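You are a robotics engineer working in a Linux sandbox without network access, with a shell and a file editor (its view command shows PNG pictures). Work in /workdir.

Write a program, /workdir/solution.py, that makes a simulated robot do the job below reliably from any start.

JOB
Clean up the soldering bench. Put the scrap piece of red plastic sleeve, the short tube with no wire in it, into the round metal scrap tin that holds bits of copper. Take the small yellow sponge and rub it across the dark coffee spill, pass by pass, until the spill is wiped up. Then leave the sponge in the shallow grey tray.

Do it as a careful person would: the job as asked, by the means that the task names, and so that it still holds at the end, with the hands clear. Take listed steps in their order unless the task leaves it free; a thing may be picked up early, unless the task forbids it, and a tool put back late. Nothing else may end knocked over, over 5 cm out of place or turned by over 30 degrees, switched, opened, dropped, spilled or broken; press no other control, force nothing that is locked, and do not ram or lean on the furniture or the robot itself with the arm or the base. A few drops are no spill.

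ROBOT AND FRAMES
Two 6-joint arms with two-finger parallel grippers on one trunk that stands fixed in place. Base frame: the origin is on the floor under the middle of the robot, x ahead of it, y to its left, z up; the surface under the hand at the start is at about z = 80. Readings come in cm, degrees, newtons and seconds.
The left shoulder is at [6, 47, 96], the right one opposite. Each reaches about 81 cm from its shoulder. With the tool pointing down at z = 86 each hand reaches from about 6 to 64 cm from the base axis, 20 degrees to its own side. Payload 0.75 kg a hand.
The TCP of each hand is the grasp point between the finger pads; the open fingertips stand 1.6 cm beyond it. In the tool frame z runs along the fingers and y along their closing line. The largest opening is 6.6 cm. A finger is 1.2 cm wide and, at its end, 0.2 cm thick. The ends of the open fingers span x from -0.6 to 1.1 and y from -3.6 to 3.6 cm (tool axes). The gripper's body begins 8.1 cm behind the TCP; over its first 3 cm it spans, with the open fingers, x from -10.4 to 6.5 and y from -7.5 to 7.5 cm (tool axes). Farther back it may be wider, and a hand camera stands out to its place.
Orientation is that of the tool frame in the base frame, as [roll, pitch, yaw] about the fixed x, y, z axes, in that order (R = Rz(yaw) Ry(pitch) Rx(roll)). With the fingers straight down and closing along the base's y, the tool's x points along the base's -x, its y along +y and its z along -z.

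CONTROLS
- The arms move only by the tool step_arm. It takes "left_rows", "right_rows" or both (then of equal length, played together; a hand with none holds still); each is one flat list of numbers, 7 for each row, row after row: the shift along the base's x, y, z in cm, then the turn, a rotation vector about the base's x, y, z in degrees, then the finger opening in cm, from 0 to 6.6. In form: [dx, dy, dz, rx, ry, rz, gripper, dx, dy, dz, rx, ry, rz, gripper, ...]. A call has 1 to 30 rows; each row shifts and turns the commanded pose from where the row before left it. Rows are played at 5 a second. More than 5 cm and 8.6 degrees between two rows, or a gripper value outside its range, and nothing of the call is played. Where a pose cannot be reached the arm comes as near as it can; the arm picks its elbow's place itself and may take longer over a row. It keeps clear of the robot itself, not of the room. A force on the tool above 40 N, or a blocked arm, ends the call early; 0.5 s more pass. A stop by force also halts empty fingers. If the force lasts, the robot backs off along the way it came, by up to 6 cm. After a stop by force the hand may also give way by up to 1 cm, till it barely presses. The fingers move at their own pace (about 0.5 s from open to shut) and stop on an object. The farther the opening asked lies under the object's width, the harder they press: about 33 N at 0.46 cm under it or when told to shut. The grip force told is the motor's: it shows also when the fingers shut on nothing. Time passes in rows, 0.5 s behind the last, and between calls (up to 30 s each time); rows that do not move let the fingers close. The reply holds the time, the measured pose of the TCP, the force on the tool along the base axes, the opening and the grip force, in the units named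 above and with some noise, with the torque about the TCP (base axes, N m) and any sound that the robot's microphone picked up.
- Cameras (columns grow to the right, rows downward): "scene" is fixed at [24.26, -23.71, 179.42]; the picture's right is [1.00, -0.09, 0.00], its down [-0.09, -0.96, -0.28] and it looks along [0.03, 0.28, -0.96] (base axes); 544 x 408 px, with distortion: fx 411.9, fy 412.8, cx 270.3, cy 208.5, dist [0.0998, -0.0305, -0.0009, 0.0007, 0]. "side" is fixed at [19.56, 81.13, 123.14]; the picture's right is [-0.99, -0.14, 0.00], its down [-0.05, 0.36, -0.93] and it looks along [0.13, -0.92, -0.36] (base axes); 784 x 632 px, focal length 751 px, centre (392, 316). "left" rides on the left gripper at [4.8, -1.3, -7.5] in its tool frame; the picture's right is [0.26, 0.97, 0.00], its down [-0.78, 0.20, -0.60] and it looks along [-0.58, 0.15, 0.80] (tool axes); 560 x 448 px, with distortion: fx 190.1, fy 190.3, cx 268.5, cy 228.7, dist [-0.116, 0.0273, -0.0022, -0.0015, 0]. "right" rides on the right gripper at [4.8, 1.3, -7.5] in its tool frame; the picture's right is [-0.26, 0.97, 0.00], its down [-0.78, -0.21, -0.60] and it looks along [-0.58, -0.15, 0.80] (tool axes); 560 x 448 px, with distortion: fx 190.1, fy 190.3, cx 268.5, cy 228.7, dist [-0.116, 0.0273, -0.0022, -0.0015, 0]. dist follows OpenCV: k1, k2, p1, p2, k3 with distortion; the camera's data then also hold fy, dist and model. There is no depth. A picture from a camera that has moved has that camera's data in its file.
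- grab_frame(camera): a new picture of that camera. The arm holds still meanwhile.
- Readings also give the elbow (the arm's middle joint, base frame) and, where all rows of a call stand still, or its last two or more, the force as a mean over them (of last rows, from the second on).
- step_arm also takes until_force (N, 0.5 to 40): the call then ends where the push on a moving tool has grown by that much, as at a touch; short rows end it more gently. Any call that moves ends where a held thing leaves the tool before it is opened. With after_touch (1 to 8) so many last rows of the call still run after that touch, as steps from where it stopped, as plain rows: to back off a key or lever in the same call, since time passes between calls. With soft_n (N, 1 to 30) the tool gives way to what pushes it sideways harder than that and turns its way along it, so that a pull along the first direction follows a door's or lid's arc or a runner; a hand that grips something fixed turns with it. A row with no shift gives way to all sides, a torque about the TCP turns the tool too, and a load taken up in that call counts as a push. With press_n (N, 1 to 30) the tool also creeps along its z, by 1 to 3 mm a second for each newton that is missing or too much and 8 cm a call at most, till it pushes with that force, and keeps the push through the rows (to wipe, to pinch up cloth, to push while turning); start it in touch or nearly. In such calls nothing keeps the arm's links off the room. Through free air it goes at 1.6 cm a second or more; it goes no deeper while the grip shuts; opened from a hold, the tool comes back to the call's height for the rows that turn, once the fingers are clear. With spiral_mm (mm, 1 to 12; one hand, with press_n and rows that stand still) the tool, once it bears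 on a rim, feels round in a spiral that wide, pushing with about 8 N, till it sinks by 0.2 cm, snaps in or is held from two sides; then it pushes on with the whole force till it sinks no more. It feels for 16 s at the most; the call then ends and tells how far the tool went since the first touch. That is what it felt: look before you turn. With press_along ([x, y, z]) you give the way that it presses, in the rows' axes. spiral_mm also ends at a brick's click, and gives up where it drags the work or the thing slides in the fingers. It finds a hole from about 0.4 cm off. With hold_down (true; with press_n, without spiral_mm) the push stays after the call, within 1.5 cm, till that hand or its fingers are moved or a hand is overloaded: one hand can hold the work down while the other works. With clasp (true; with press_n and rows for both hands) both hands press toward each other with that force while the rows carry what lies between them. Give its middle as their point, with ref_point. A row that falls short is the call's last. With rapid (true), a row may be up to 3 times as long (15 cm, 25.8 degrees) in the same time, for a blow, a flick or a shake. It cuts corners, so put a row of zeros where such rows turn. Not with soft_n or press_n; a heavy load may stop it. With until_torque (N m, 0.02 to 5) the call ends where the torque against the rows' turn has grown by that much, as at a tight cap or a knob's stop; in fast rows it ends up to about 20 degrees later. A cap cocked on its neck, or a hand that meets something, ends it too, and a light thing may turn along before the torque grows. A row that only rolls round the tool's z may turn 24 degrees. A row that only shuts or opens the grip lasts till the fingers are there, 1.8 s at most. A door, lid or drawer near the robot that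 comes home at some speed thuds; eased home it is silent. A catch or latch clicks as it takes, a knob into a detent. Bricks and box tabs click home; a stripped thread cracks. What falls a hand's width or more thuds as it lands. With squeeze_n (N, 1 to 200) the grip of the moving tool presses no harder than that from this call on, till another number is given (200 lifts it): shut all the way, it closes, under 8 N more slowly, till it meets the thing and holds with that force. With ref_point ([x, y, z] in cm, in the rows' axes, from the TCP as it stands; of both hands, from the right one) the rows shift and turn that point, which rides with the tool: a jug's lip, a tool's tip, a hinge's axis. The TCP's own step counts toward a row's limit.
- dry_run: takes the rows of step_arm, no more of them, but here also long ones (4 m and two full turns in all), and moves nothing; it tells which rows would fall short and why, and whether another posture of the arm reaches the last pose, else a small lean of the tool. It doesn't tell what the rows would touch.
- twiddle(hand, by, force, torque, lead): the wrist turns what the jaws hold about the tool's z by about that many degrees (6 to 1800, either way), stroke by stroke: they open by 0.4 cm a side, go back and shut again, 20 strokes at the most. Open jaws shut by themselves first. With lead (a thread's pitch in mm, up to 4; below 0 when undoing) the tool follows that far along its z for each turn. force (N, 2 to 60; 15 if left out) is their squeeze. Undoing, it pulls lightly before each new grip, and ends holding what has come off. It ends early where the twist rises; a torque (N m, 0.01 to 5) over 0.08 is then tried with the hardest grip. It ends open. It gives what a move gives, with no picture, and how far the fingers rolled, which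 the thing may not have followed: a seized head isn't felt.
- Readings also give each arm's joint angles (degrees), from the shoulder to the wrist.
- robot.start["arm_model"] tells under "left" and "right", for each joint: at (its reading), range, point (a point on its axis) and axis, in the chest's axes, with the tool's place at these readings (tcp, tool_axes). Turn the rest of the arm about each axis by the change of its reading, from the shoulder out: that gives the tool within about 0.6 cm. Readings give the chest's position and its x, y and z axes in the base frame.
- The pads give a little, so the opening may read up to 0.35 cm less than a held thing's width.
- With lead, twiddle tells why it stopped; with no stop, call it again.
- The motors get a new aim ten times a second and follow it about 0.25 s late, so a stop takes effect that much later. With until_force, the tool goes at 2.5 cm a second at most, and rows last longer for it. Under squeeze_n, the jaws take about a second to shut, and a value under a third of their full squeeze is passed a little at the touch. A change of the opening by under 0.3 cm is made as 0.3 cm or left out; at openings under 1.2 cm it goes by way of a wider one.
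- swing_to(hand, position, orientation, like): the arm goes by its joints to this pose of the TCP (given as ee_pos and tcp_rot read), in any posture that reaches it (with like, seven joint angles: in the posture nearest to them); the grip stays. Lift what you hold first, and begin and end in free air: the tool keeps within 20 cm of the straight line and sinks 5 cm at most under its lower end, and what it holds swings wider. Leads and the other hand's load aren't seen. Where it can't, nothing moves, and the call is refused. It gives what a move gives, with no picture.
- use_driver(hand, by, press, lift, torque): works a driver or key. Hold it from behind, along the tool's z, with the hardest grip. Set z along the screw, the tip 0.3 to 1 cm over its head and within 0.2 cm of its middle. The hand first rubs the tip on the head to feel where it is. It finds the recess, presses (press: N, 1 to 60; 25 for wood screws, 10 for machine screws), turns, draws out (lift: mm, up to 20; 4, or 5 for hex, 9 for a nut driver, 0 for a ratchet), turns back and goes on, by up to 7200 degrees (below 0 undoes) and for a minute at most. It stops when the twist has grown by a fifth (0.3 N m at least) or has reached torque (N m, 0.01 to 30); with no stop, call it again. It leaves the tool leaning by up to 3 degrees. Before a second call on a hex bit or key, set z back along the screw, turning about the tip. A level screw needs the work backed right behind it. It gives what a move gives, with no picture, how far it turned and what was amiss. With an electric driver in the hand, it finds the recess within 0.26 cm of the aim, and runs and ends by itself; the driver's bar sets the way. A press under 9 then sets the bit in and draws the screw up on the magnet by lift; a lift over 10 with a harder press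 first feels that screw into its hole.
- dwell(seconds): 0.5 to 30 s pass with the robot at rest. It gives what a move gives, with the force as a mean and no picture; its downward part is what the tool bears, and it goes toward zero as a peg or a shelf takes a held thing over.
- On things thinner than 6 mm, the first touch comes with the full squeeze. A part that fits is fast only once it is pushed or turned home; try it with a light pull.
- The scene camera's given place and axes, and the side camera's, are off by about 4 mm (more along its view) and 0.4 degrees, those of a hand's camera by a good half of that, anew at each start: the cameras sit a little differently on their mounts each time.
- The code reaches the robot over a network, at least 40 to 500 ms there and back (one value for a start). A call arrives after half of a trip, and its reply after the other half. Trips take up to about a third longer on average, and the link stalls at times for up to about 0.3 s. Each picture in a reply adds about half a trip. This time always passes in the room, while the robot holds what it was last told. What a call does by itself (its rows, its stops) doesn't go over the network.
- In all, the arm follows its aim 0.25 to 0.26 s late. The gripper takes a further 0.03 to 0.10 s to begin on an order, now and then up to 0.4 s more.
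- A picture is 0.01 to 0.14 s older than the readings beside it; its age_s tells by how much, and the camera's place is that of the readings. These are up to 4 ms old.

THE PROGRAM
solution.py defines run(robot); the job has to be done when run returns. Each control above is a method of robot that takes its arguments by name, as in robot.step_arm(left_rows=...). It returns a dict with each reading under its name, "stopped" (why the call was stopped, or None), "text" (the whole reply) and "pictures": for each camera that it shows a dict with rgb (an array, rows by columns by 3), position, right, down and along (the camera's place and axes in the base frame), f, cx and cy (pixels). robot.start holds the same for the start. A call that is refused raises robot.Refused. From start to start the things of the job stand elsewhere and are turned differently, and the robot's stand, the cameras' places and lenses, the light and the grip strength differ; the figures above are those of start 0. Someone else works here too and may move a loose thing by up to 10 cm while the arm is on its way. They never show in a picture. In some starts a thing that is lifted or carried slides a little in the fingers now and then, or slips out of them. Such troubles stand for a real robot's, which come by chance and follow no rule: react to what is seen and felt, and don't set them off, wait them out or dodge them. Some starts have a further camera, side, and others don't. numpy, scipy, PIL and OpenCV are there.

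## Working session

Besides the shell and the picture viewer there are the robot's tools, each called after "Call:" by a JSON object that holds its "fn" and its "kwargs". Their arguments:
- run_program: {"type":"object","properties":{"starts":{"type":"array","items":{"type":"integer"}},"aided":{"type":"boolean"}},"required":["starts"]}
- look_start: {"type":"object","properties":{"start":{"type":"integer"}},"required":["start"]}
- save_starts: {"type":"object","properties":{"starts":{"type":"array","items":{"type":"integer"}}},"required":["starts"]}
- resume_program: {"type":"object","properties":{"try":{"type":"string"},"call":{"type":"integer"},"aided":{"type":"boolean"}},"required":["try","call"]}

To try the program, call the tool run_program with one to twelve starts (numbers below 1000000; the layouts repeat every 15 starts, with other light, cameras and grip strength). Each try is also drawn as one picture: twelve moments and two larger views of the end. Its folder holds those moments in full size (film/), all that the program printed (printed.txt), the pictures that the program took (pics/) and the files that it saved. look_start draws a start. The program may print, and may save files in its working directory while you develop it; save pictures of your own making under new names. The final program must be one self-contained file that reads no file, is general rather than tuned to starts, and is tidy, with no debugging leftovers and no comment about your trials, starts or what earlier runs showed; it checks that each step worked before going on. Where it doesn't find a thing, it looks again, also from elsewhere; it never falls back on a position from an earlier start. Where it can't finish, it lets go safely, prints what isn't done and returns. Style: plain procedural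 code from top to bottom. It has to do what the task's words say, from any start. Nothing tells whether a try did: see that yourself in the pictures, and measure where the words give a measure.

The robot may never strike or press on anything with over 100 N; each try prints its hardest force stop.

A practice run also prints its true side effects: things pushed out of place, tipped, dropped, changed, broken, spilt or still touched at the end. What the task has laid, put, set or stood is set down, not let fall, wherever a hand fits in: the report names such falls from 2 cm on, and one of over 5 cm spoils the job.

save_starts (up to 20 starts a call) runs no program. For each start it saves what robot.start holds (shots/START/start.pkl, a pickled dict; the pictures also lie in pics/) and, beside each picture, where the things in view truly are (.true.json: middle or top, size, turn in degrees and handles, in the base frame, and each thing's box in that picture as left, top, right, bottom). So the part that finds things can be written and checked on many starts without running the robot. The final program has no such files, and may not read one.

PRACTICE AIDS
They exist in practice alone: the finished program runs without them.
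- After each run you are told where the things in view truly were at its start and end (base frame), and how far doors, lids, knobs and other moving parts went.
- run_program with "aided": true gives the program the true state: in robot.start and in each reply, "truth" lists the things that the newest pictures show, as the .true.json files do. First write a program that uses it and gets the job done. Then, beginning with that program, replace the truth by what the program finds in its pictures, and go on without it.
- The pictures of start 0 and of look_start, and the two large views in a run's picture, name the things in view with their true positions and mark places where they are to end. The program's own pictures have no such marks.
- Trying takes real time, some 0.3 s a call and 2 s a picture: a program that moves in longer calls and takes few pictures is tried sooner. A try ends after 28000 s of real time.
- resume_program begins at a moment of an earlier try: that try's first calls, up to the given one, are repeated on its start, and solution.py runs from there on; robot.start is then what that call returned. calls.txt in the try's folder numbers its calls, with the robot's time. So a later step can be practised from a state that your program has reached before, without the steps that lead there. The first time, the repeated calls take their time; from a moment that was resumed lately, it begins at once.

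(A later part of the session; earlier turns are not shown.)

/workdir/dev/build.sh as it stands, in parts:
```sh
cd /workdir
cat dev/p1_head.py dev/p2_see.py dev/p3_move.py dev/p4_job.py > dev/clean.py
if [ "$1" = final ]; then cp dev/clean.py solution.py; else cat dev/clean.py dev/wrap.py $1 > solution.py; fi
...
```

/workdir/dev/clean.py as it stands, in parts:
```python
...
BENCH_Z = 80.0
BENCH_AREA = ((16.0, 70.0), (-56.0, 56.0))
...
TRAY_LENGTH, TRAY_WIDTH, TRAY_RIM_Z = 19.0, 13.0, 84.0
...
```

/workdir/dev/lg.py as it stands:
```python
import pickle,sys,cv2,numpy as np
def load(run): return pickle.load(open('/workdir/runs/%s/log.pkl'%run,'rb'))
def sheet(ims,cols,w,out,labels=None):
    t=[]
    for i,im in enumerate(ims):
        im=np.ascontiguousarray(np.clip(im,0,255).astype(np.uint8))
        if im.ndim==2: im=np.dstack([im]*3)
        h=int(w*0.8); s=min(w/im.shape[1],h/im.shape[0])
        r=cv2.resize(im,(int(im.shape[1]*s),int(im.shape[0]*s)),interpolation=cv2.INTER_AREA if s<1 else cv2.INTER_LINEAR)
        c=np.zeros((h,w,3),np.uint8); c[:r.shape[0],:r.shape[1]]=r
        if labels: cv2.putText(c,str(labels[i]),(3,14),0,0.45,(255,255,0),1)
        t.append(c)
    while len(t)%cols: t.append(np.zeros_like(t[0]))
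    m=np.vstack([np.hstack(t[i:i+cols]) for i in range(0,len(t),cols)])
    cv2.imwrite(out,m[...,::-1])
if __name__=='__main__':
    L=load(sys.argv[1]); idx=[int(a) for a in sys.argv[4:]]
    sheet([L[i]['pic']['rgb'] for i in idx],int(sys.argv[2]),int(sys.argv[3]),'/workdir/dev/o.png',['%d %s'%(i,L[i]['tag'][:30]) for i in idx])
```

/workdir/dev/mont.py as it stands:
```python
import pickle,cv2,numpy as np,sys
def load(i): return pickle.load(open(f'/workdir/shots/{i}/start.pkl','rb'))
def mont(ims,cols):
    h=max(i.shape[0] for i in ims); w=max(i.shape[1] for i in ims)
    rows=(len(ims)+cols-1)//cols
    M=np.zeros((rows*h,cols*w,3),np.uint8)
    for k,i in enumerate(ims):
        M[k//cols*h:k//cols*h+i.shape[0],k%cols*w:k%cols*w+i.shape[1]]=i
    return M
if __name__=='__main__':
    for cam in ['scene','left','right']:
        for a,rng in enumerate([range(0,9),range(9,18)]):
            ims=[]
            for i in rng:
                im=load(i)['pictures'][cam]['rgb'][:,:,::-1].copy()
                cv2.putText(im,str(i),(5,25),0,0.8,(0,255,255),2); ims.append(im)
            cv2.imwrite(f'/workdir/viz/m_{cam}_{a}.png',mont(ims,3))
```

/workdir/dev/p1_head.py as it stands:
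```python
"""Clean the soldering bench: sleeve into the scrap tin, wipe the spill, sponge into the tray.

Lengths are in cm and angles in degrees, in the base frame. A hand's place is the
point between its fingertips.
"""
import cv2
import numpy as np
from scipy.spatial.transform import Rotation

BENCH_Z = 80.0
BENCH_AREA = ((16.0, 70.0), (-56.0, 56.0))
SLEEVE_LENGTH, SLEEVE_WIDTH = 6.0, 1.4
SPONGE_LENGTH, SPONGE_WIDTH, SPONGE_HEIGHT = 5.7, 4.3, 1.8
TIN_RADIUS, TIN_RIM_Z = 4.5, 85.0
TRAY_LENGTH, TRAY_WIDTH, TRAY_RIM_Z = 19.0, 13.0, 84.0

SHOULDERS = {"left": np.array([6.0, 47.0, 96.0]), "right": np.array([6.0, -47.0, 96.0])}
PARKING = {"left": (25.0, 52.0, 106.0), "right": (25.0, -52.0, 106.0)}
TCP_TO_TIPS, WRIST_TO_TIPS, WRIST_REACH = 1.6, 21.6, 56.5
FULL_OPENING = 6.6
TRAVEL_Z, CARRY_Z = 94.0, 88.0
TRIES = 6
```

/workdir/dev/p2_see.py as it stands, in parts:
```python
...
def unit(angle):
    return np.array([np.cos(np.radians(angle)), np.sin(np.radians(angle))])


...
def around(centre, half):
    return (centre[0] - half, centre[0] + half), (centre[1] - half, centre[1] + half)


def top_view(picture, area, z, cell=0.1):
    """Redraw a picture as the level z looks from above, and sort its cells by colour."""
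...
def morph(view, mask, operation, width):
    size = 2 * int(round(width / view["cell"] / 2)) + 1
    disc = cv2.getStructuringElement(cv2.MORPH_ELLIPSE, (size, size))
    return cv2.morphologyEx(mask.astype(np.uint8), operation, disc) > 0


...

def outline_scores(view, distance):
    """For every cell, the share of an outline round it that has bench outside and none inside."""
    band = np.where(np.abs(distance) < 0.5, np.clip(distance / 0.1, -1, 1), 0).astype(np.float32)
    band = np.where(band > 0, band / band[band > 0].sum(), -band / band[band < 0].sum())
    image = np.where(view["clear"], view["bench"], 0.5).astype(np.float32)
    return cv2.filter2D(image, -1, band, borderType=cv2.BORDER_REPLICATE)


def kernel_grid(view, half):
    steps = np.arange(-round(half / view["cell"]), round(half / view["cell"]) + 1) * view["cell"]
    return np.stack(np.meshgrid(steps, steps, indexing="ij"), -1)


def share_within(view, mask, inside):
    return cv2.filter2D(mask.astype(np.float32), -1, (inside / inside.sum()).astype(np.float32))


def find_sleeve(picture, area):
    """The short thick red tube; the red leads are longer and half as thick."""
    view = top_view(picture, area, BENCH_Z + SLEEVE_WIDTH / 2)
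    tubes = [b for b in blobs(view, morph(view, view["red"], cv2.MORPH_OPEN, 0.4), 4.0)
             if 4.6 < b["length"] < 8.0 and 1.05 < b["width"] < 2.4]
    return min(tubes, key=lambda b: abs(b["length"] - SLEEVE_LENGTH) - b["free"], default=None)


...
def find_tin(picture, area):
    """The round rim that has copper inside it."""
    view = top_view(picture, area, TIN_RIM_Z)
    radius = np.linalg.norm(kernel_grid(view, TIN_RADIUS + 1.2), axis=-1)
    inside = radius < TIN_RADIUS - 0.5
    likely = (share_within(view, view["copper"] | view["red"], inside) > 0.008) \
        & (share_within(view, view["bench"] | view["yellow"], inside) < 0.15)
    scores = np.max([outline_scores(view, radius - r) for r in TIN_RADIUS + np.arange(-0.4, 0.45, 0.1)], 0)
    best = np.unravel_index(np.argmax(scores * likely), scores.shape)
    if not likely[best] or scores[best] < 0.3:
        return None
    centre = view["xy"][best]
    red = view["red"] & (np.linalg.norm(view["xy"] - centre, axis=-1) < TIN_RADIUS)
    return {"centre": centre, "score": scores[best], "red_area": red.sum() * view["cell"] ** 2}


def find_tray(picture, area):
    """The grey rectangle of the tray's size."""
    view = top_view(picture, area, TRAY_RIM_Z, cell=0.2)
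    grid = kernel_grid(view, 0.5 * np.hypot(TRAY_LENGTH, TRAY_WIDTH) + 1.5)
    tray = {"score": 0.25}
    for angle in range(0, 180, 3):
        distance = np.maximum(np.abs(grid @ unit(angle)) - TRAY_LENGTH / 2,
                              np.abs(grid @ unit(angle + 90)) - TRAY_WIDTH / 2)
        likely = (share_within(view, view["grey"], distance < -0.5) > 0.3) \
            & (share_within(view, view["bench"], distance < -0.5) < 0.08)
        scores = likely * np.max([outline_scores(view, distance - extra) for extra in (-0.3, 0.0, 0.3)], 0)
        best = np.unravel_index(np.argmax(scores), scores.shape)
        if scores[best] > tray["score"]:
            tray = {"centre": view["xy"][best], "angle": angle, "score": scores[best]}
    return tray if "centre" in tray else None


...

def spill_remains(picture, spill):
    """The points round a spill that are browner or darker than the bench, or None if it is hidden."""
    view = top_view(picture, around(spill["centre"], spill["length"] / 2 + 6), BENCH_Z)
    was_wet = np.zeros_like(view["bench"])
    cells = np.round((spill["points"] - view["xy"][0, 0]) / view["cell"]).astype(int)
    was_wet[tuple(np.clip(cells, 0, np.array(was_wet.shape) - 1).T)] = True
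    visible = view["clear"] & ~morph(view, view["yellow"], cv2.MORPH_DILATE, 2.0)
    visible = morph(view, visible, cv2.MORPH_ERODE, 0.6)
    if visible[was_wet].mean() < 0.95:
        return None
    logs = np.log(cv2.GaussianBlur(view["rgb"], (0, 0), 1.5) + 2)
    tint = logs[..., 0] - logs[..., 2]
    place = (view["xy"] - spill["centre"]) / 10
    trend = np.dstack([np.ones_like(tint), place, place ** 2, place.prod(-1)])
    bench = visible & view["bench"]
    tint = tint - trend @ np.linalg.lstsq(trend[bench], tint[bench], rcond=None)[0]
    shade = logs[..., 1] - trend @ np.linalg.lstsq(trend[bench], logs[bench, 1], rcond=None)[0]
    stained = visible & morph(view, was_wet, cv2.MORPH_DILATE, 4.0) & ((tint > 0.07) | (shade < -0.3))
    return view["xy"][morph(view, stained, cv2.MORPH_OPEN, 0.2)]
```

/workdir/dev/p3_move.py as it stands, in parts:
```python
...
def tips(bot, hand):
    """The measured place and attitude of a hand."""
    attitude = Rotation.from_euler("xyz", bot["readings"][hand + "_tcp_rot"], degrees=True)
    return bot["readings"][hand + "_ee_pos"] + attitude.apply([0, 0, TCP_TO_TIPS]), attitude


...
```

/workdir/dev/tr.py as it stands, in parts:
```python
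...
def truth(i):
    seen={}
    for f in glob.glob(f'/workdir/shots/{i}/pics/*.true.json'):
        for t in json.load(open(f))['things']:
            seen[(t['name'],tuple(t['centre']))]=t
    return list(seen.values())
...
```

View /workdir/dev/o.png

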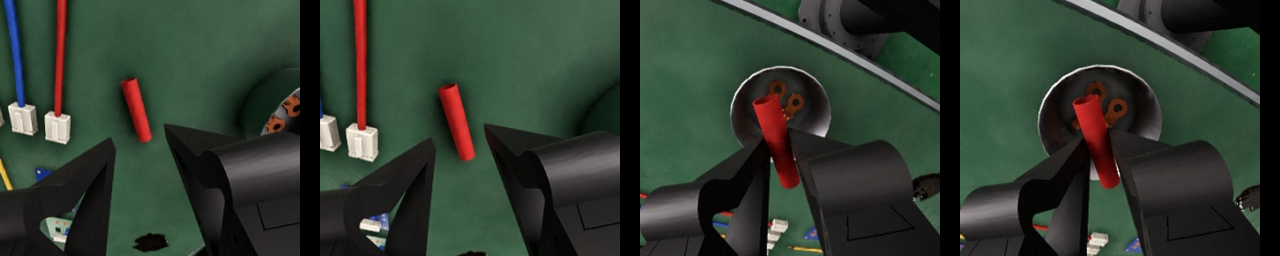

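```bash
cd /workdir; python3 - <<'EOF'
def edit(path,pairs):
    s=open(path).read()
    for old,new in pairs:
        if isinstance(old,tuple):
            a=s.index(old[0]); b=s.index(old[1]) if old[1] else len(s); s=s[:a]+new+s[b:]
        else:
            assert s.count(old)==1,old; s=s.replace(old,new)
    open(path,'w').write(s)
edit('dev/p2_see.py',[
(('def outline_scores(','def kernel_grid('),'''def share_within(mask, weights):
    """For every cell, the share of a shape round it that a mask fills."""
    return cv2.filter2D(mask.astype(np.float32), -1, (weights / weights.sum()).astype(np.float32),
                        borderType=cv2.BORDER_CONSTANT)


def outline_scores(view, distance):
    """For every cell, how much more bench lies just outside an outline round it than just inside.

    The distance is that from the outline, below 0 within it. Up to half of it may be hidden.
    """
    outer, inner = (np.clip(side * distance / 0.1, 0, 1) * (np.abs(distance) < 0.5) for side in (1, -1))
    signs = np.where(view["clear"], view["bench"] - 0.5, 0)
    shown = share_within(view["clear"], outer + inner)
    return (share_within(signs, outer) - share_within(signs, inner)) / np.maximum(shown, 0.5)


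'''),
(('def share_within(view','def find_sleeve('),''),
('''    likely = (share_within(view, view["copper"] | view["red"], inside) > 0.008) \\
        & (share_within(view, view["bench"] | view["yellow"], inside) < 0.15)''',
'''    likely = (share_within(view["copper"] | view["red"], inside) > 0.008) \\
        & (share_within(view["bench"] | view["yellow"], inside) < 0.15)'''),
('scores[best] < 0.3','scores[best] < 0.45'),
('''    view = top_view(picture, area, TRAY_RIM_Z, cell=0.2)
''','''    view = top_view(picture, area, TRAY_RIM_Z, cell=0.2)
    view["clear"] &= ~morph(view, view["yellow"], cv2.MORPH_DILATE, 1.2)
'''),
('''        likely = (share_within(view, view["grey"], distance < -0.5) > 0.3) \\
            & (share_within(view, view["bench"], distance < -0.5) < 0.08)
''','''        grey, bench, shown = (share_within(view[kind] & view["clear"], distance < -0.5)
                              for kind in ("grey", "bench", "clear"))
        likely = (shown > 0.15) & (grey > 0.3 * shown) & (bench < 0.08 * shown)
'''),
(('def spill_remains(',None),'''def spill_remains(picture, spill):
    """The points round a spill that are browner than the bench, or None if its place is hidden."""
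    view = top_view(picture, around(spill["centre"], spill["length"] / 2 + 6), BENCH_Z)
    was_wet = np.zeros_like(view["bench"])
    cells = np.round((spill["points"] - view["xy"][0, 0]) / view["cell"]).astype(int)
    was_wet[tuple(np.clip(cells, 0, np.array(was_wet.shape) - 1).T)] = True
    visible = view["clear"] & ~morph(view, view["yellow"], cv2.MORPH_DILATE, 2.0)
    visible = morph(view, visible, cv2.MORPH_ERODE, 0.6)
    bench = visible & view["bench"]
    if visible[morph(view, was_wet, cv2.MORPH_DILATE, 2.0)].mean() < 0.95 or bench.mean() < 0.15:
        return None
    logs = np.log(cv2.GaussianBlur(view["rgb"], (0, 0), 1.5) + 2)
    tint = logs[..., 0] - logs[..., 2]
    place = (view["xy"] - spill["centre"]) / 10
    trend = np.dstack([np.ones_like(tint), place, place ** 2, place.prod(-1)])
    tint = tint - trend @ np.linalg.lstsq(trend[bench], tint[bench], rcond=None)[0]
    stained = visible & morph(view, was_wet, cv2.MORPH_DILATE, 5.0) & (tint > 0.12)
    return view["xy"][morph(view, stained, cv2.MORPH_OPEN, 0.2)]
'''),
])
open('dev/ed.py','w').write('''def edit(path,pairs):
    s=open(path).read()
    for old,new in pairs:
        if isinstance(old,tuple):
            a=s.index(old[0]); b=s.index(old[1],a+1) if old[1] else len(s); s=s[:a]+new+s[b:]
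        else:
            assert s.count(old)==1,old; s=s.replace(old,new)
    open(path,'w').write(s)
''')
EOF
cat dev/p1_head.py dev/p2_see.py dev/p3_move.py dev/p4_job.py > dev/clean.py
cat > dev/t_tray.py <<'EOF'
import sys,json; sys.path.insert(0,'/workdir/dev')
from lg import *
from clean import *
from mont import load as ls
from tr import truth
from multiprocessing import Pool
held=load('009_start11')[15]['pic']['rgb']; h=cv2.cvtColor(held.astype(np.float32),cv2.COLOR_RGB2HSV)
m=(h[...,0]>25)&(h[...,0]<68)&(h[...,1]>0.4); m[260:]=0; m[:,:220]=0; m[:,350:]=0
def one(i):
    s=ls(i); T={t['name']:t for t in truth(i)}; c=np.array(T['cooling tray']['centre'][:2]); ct=np.array(T['scrap tin']['centre'][:2])
    p=dict(s['pictures']['left']); place,att=tips({'readings':s},'left')
    p['behind_fingers']=np.cross(att.apply([0,1,0]),place+att.apply([0.9,0,0])-p['position'])
    p['rgb']=np.where(m[...,None],held,p['rgb'])
    f=lambda b,c:'--' if b is None else '%.1f/%.2f'%(np.linalg.norm(b['centre']-c),b['score'])
    return '%d hand(%.0f,%.0f) %s scene %s tin %s'%(i,*(c-place[:2]),f(find_tray(p,around(c,24)),c),f(find_tray(s['pictures']['scene'],BENCH_AREA),c),f(find_tin(s['pictures']['scene'],BENCH_AREA),ct))
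cv2.setNumThreads(1)
with Pool(2) as p: print(' | '.join(p.map(one,range(60))))
EOF
time python3 dev/t_tray.py
```

```text
0 hand(-4,8) 0.7/0.86 scene 1.7/0.57 tin 0.9/0.69 | 1 hand(11,17) 8.0/0.88 scene 1.0/0.76 tin 0.4/0.79 | 2 hand(7,11) 2.7/0.73 scene 0.2/0.61 tin 0.5/0.87 | 3 hand(-2,17) 0.7/0.72 scene 0.6/0.43 tin 0.4/0.85 | 4 hand(2,7) 4.9/0.74 scene 0.7/0.64 tin 0.3/0.69 | 5 hand(6,16) 3.4/0.80 scene 0.2/0.87 tin -- | 6 hand(6,13) 4.0/0.71 scene 0.6/0.70 tin 0.8/0.92 | 7 hand(1,8) 1.2/0.78 scene 24.6/0.52 tin 0.5/0.46 | 8 hand(0,15) 2.8/0.64 scene 1.2/0.58 tin 1.5/0.89 | 9 hand(-7,9) 2.6/0.78 scene 1.8/0.72 tin 0.5/0.51 | 10 hand(7,16) 7.0/0.78 scene 35.7/0.41 tin 0.4/0.93 | 11 hand(9,13) 1.0/0.51 scene 0.9/0.74 tin 0.8/0.90 | 12 hand(5,7) 1.9/0.65 scene 0.6/0.87 tin 0.3/0.94 | 13 hand(3,9) 2.5/0.84 scene 0.4/0.59 tin 0.8/0.87 | 14 hand(-3,6) 0.9/0.93 scene 1.5/0.57 tin 0.6/0.82 | 15 hand(1,12) 0.9/0.89 scene 49.3/0.52 tin 1.2/0.95 | 16 hand(6,12) 3.2/0.77 scene 4.7/0.47 tin 0.4/0.80 | 17 hand(7,11) 3.3/0.75 scene 0.7/0.71 tin 0.6/0.91 | 18 hand(5,14) 1.3/0.84 scene 0.3/0.69 tin 0.1/0.63 | 19 hand(1,7) 4.1/0.82 scene 0.7/0.49 tin 0.4/0.67 | 20 hand(6,17) 4.0/0.80 scene 1.6/0.70 tin 1.2/0.94 | 21 hand(1,8) 0.6/0.78 scene 0.8/0.46 tin 1.5/0.89 | 22 hand(11,17) 1.8/0.50 scene 0.4/0.78 tin 0.4/0.81 | 23 hand(0,14) 2.5/0.66 scene 0.8/0.77 tin 0.8/0.68 | 24 hand(-2,11) 2.2/0.81 scene 38.6/0.65 tin -- | 25 hand(-0,16) 2.4/0.86 scene 1.4/0.72 tin 1.4/0.73 | 26 hand(-3,5) 0.8/0.87 scene 1.5/0.63 tin 0.6/0.92 | 27 hand(-2,6) 0.9/0.80 scene 0.9/0.57 tin 1.1/0.65 | 28 hand(-1,4) 2.0/0.83 scene 1.8/0.57 tin 0.4/0.90 | 29 hand(5,7) 0.6/0.63 scene 1.2/0.42 tin 0.4/0.66 | 30 hand(1,13) 0.6/0.89 scene 0.0/0.47 tin 0.1/0.71 | 31 hand(7,10) 2.1/0.78 scene 0.4/0.71 tin 0.9/0.82 | 32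 hand(7,11) 3.6/0.74 scene 0.7/0.84 tin 0.4/0.95 | 33 hand(-2,16) 0.2/0.78 scene 36.0/0.65 tin 0.5/0.66 | 34 hand(1,9) 4.1/0.84 scene 0.3/0.62 tin 0.0/0.74 | 35 hand(-3,6) 2.0/0.89 scene 0.7/0.68 tin 1.2/0.93 | 36 hand(5,15) 0.7/0.79 scene 1.8/0.75 tin 2.2/0.57 | 37 hand(5,14) 2.0/0.73 scene 1.2/0.73 tin 0.9/0.79 | 38 hand(2,12) 2.1/0.79 scene 0.4/0.63 tin 0.2/0.91 | 39 hand(3,14) 1.9/0.79 scene 38.4/0.63 tin 1.4/0.67 | 40 hand(6,18) 2.6/0.77 scene 1.2/0.72 tin 1.1/0.80 | 41 hand(1,13) 1.2/0.84 scene 0.8/0.67 tin 0.7/0.88 | 42 hand(4,8) 1.8/0.87 scene 0.6/0.71 tin 0.6/0.69 | 43 hand(3,9) 2.4/0.87 scene 0.3/0.65 tin 0.2/0.85 | 44 hand(-2,6) 0.7/0.85 scene 0.6/0.83 tin 0.7/0.92 | 45 hand(2,12) 1.1/0.88 scene 0.9/0.59 tin 0.4/0.82 | 46 hand(7,10) 3.0/0.78 scene 0.4/0.56 tin 0.1/0.78 | 47 hand(12,15) 1.2/0.44 scene 0.7/0.67 tin 0.9/0.64 | 48 hand(5,17) 1.2/0.79 scene 1.0/0.74 tin 1.0/0.90 | 49 hand(0,9) 4.3/0.89 scene 0.3/0.65 tin 0.6/0.77 | 50 hand(1,13) 3.1/0.76 scene 0.2/0.66 tin 0.1/0.87 | 51 hand(1,8) 0.8/0.82 scene 0.6/0.55 tin -- | 52 hand(12,16) 1.6/0.44 scene 0.3/0.87 tin 0.5/0.75 | 53 hand(2,12) 1.7/0.75 scene 0.8/0.59 tin 1.0/0.91 | 54 hand(3,13) 2.1/0.78 scene 1.0/0.66 tin 0.7/0.92 | 55 hand(5,20) 3.2/0.82 scene 0.8/0.77 tin 0.6/0.91 | 56 hand(7,16) 1.7/0.69 scene 1.3/0.59 tin 0.9/0.55 | 57 hand(3,10) 1.8/0.90 scene 0.4/0.66 tin 0.5/0.55 | 58 hand(-2,4) 1.5/0.86 scene 0.8/0.73 tin 0.5/0.87 | 59 hand(4,8) 0.6/0.90 scene 0.6/0.51 tin 0.4/0.90
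real	3m1.191s
user	5m36.104s
sys	0m1.127s
```

```bash
cd /workdir; python3 - <<'EOF'
import sys; sys.path.insert(0,'dev')
from ed import edit
edit('dev/p2_see.py',[
(('def outline_scores(','def kernel_grid('),'''def outline_scores(view, distance):
    """For every cell, how much more bench is seen just outside an outline round it than just inside.

    The outline is given by the distance from it, which is below 0 within it.
    """
    outer, inner = (np.clip(side * distance / 0.1, 0, 1) * (np.abs(distance) < 0.5) for side in (1, -1))
    signs = np.where(view["clear"], view["bench"] - 0.5, 0)
    return share_within(signs, outer) - share_within(signs, inner)


'''),('scores[best] < 0.45','scores[best] < 0.3')])
EOF
cat dev/p1_head.py dev/p2_see.py dev/p3_move.py dev/p4_job.py > dev/clean.py
python3 - <<'EOF'
s=open('/workdir/dev/t_tray.py').read()
s=s.replace("return '%d hand(%.0f,%.0f) %s scene %s tin %s'%(i,*(c-place[:2]),f(find_tray(p,around(c,24)),c),f(find_tray(s['pictures']['scene'],BENCH_AREA),c),f(find_tin(s['pictures']['scene'],BENCH_AREA),ct))","return '%d %s s%s'%(i,f(find_tray(p,around(c,24)),c),f(find_tray(s['pictures']['scene'],BENCH_AREA),c))")
open('/workdir/dev/t_tray.py','w').write(s)
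EOF
time python3 dev/t_tray.py
```

```text
0 0.7/0.64 s1.7/0.57 | 1 8.0/0.44 s1.0/0.76 | 2 2.7/0.37 s0.2/0.61 | 3 1.6/0.59 s0.6/0.43 | 4 4.9/0.49 s0.7/0.64 | 5 4.2/0.45 s0.2/0.87 | 6 4.0/0.37 s0.6/0.70 | 7 1.1/0.44 s0.4/0.46 | 8 3.3/0.42 s1.2/0.58 | 9 2.6/0.59 s1.8/0.72 | 10 7.0/0.41 s35.7/0.34 | 11 1.0/0.25 s0.9/0.74 | 12 1.9/0.32 s0.6/0.87 | 13 2.5/0.46 s0.4/0.59 | 14 0.9/0.59 s1.5/0.57 | 15 0.9/0.52 s0.8/0.52 | 16 3.2/0.39 s4.7/0.47 | 17 3.3/0.37 s0.7/0.71 | 18 1.3/0.42 s0.3/0.69 | 19 4.1/0.41 s0.7/0.49 | 20 4.0/0.54 s1.6/0.70 | 21 0.6/0.43 s0.8/0.46 | 22 -- s0.4/0.78 | 23 3.3/0.42 s0.8/0.77 | 24 2.2/0.49 s1.4/0.49 | 25 2.4/0.48 s1.4/0.72 | 26 0.8/0.49 s1.5/0.63 | 27 0.9/0.56 s0.9/0.57 | 28 2.0/0.49 s1.8/0.57 | 29 0.6/0.32 s1.2/0.42 | 30 0.6/0.50 s0.0/0.47 | 31 2.1/0.39 s0.4/0.71 | 32 3.6/0.37 s0.7/0.84 | 33 0.8/0.50 s1.2/0.49 | 34 4.1/0.46 s0.3/0.62 | 35 2.0/0.66 s0.7/0.68 | 36 0.7/0.39 s1.8/0.75 | 37 2.0/0.36 s1.2/0.73 | 38 2.1/0.46 s0.4/0.63 | 39 1.9/0.40 s1.4/0.49 | 40 2.6/0.39 s1.2/0.72 | 41 1.2/0.45 s0.8/0.67 | 42 1.8/0.44 s0.6/0.71 | 43 2.4/0.48 s0.3/0.65 | 44 0.7/0.59 s0.6/0.83 | 45 1.1/0.48 s0.9/0.59 | 46 3.0/0.39 s0.4/0.56 | 47 -- s0.7/0.67 | 48 2.0/0.41 s1.0/0.74 | 49 4.3/0.48 s0.3/0.65 | 50 3.8/0.45 s0.2/0.66 | 51 0.8/0.46 s0.6/0.55 | 52 -- s0.3/0.87 | 53 1.7/0.40 s0.8/0.59 | 54 2.1/0.39 s1.0/0.66 | 55 3.2/0.41 s0.8/0.77 | 56 1.7/0.34 s1.3/0.59 | 57 1.8/0.52 s0.4/0.66 | 58 1.5/0.55 s0.8/0.73 | 59 0.6/0.46 s0.6/0.51
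real	2m12.979s
user	4m9.983s
sys	0m0.352s
```

```bash
cd /workdir; cat > dev/t_tray2.py <<'EOF'
exec(open('/workdir/dev/t_tray.py').read().split('def one')[0])
ims=[];lab=[]
for i,cam in ((1,'left'),(4,'left'),(10,'left'),(19,'left'),(34,'left'),(49,'left'),(10,'scene'),(16,'scene')):
    s=ls(i); T={t['name']:t for t in truth(i)}; c=np.array(T['cooling tray']['centre'][:2])
    p=dict(s['pictures'][cam]); place,att=tips({'readings':s},'left')
    if cam=='left':
        p['behind_fingers']=np.cross(att.apply([0,1,0]),place+att.apply([0.9,0,0])-p['position']); p['rgb']=np.where(m[...,None],held,p['rgb'])
    b=find_tray(p,around(c,24)); v=top_view(p,around(c,20),84,0.125)
    im=np.ascontiguousarray(np.clip(v['rgb']*1.3*(0.5+0.5*v['clear'][...,None]),0,255).astype(np.uint8))
    for t,col in ((dict(centre=c,angle=0),(255,0,0)),(b,(0,0,255))):
        if t:
            P=np.array([t['centre']+a*9.5*unit(t['angle'])+d*6.5*unit(t['angle']+90) for a,d in((1,1),(1,-1),(-1,-1),(-1,1))])
            cv2.polylines(im,[((P-v['xy'][0,0])/0.125)[:,::-1].astype(np.int32)],True,col,1)
    ims.append(im[::-1,::-1]); lab.append((i,cam))
sheet(ims,4,330,'/workdir/dev/o.png',lab)
EOF
python3 dev/t_tray2.py
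```

```text
(no output)
```

View /workdir/dev/o.png

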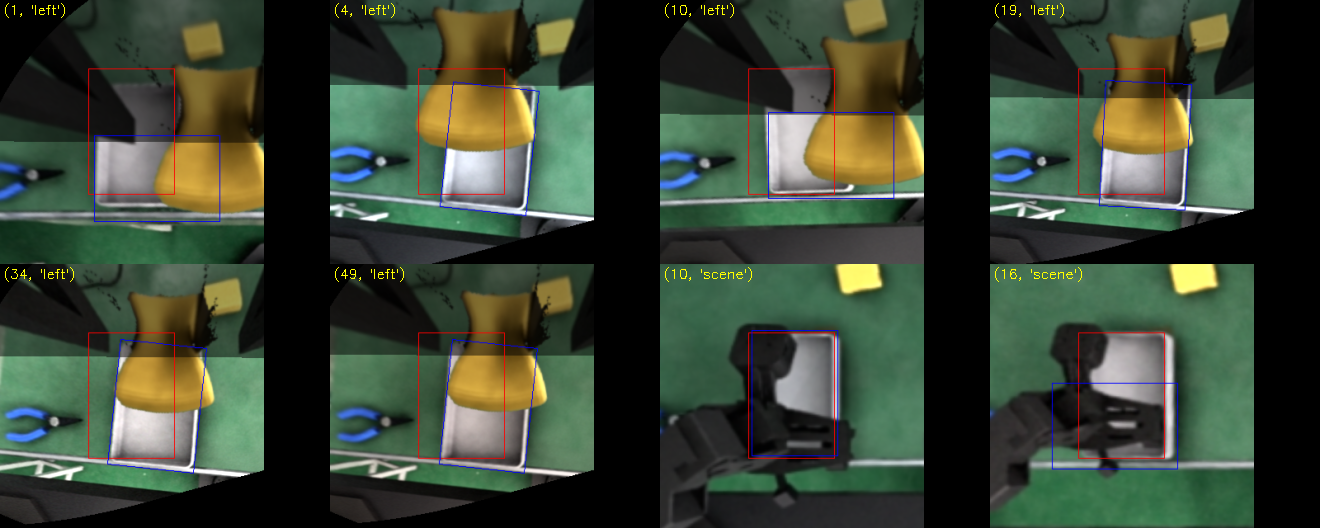

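```bash
cd /workdir; cat dev/tr.py; cat > dev/t_err.py <<'EOF'
import sys,json; sys.path.insert(0,'/workdir/dev')
from clean import *
from mont import load as ls
from scipy.optimize import least_squares
def proj(p,X,E,t,tcp):
    r=X-(tcp+E.apply(p['position']-tcp)+t); d=r@E.apply(p['along']); a=r@E.apply(p['right'])/d; b=r@E.apply(p['down'])/d
    k1,k2,p1,p2,k3=p['dist']; r2=a*a+b*b; g=1+r2*(k1+r2*k2)
    return np.stack([p['cx']+p['f']*(a*g+2*p1*a*b+p2*(r2+2*a*a)),p['cy']+p['fy']*(b*g+p1*(r2+2*b*b)+2*p2*a*b)],-1)
for i in list(range(15))+[19,34,15,16]:
    s=ls(i); o='%2d'%i
    for h in('left','right'):
        p=s['pictures'][h]; T=json.load(open(f'/workdir/shots/{i}/pics/000_{h}.true.json')); T=T if isinstance(T,list) else T['things']
        T=[t for t in T if 'size' in t and max(t['size'])<20 and 'box' in t and min(t['box'])>2 and t['box'][2]<557 and t['box'][3]<445 and t['centre'][2]>80 and t.get('tilt',0)<5]
        def box(t,E,d):
            C=np.array([[*(np.array(t['centre'][:2])+a*t['size'][0]/2*unit(t['yaw'])+b*t['size'][1]/2*unit(t['yaw']+90)),z] for a in(-1,1) for b in(-1,1) for z in t['foot_top_z']])
            u=proj(p,C,E,d,np.array(s[h+'_ee_pos'])); return np.r_[u.min(0),u.max(0)]
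        def res(x):
            E=Rotation.from_rotvec(x[:3],degrees=True); e=np.array([box(t,E,x[3:])-t['box'] for t in T])
            return np.r_[((e[:,:2]+e[:,2:])/2).ravel(),x[3:]*2]
        if len(T)<2: o+=' | %s few'%h; continue
        f=least_squares(res,np.zeros(6),loss='soft_l1'); o+=' | %s n%2d rot %s d %s rms %.1f'%(h,len(T),f.x[:3].round(1),f.x[3:].round(1),np.sqrt(np.mean(f.fun**2)))
    print(o)
EOF
python3 dev/t_err.py
```

```text
import json,glob,pickle
def truth(i):
    seen={}
    for f in glob.glob(f'/workdir/shots/{i}/pics/*.true.json'):
        for t in json.load(open(f))['things']:
            seen[(t['name'],tuple(t['centre']))]=t
    return list(seen.values())
if __name__=='__main__':
  for i in range(20):
    s=pickle.load(open(f'/workdir/shots/{i}/start.pkl','rb'))
    print(i,list(s['pictures']),s['left_ee_pos'],s['right_ee_pos'],s['pictures']['scene']['position'], s['chest position'])
    for t in sorted(truth(i),key=lambda t:t['name']):
        if any(k in t['name'] for k in ['lead','drawer','circuit','lug']): continue
        print('    ',t['name'],t['centre'],t.get('size'),t.get('yaw'),t.get('tilt'),t.get('foot_top_z'),t.get('corners',''),t.get('top_z',''))
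 0 | left n 3 rot [-1.9 -2.2  2.9] d [-0.2  0.2 -0.1] rms 5.3 | right n11 rot [ 2.7 -1.4 -1.8] d [-1.7  0.3  0.3] rms 4.2
 1 | left n 5 rot [ 1.4 -2.3  0.1] d [ 0.4 -0.2 -0.1] rms 5.0 | right n12 rot [ 4.8 -0.7 -3.4] d [-0.8 -0.   0.4] rms 4.4
 2 | left n 6 rot [-2.2 -0.8  0.8] d [ 0.1 -0.3 -0.3] rms 7.4 | right n10 rot [-1.3  1.   0.2] d [-0.7  0.  -0.8] rms 1.1
 3 | left n 6 rot [ 1.4  0.9 -0.5] d [ 0.6 -1.6  0.1] rms 8.1 | right n12 rot [-2.5 -0.7 -0. ] d [-0.6  0.7  0.4] rms 3.5
 4 | left n 4 rot [ 6.2 -5.1  5.8] d [-0.2  0.9 -0.6] rms 2.2 | right n11 rot [ 0.2 -1.   0. ] d [-0.9  0.6  0.3] rms 3.2
 5 | left n 9 rot [-3.3  0.5 -2.1] d [-0.9 -0.5  0. ] rms 4.9 | right n11 rot [-1.4 -2.3 -1.2] d [-0.5  1.3 -0.1] rms 1.6
 6 | left n 5 rot [-2.1  2.1 -4.4] d [-0.5  0.6  0.5] rms 5.5 | right n10 rot [ 2.  -3.5  0. ] d [-1.2  0.3 -0.3] rms 2.9
 7 | left n 2 rot [ 1.2  1.2 -1.3] d [-0.   0.2 -0. ] rms 0.1 | right n 8 rot [ 0.6  2.1 -1.7] d [-0.9  0.1  0.1] rms 2.3
 8 | left n 6 rot [-2.6 -1.   2.3] d [ 0.1 -0.7 -0.1] rms 8.7 | right n10 rot [-1.4  0.6  0.2] d [-0.4  0.3 -0.1] rms 1.5
 9 | left n 5 rot [-1.6  1.8  4.4] d [-1.2  0.2  0.4] rms 2.2 | right n10 rot [ 2.1 -0.1  1.2] d [-1.3  1.4 -0.2] rms 2.1
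10 | left n 4 rot [ 4.3  2.4 -1.6] d [ 0.3 -0.4  0.1] rms 6.9 | right n 9 rot [ 3.6 -1.9  0.5] d [-0.9  0.2 -0. ] rms 1.4
11 | left n 3 rot [ 1.4 -0.7  3.2] d [ 0.3 -0.1 -0.4] rms 3.6 | right n11 rot [-2.6 -2.6 -2.4] d [-0.5  3.   0.6] rms 1.9
12 | left n 5 rot [ 0.7 -3.  -1.1] d [-0.8 -0.  -0.8] rms 1.4 | right n12 rot [-3.   1.1 -1.3] d [0.1 1.  0. ] rms 4.2
13 | left n10 rot [-0.4 -1.4 -4. ] d [-0.6 -3.1  0.2] rms 6.5 | right n12 rot [-3.8  1.  -1.6] d [-0.1  1.3  0. ] rms 3.7
14 | left n 4 rot [-1.7  0.8  2. ] d [ 0.2 -0.2 -0.5] rms 4.5 | right n 9 rot [-1.7  0.  -3. ] d [-0.4  0.3  0.2] rms 1.1
19 | left n 5 rot [ 6.2 -3.4  4. ] d [ 0.3  0.9 -0.7] rms 3.0 | right n10 rot [-0.6 -0.8 -0.6] d [-0.8  0.9 -0.4] rms 1.4
34 | left n 5 rot [ 6.2 -3.9  4.8] d [ 0.1  1.  -0.7] rms 3.0 | right n10 rot [-0.2 -1.4  0.3] d [-1.6  0.7 -0.4] rms 1.5
15 | left n 4 rot [-1.5 -1.8  0.4] d [-0.1 -0.   0.2] rms 3.6 | right n12 rot [ 3.6 -0.2 -1.9] d [-1.2  0.1  0.3] rms 3.5
16 | left n 6 rot [-0.3 -0.8 -3.8] d [-0.6  0.3  2.2] rms 4.5 | right n12 rot [ 4.4 -0.6 -3.2] d [-0.5 -0.3  0.3] rms 4.5
```

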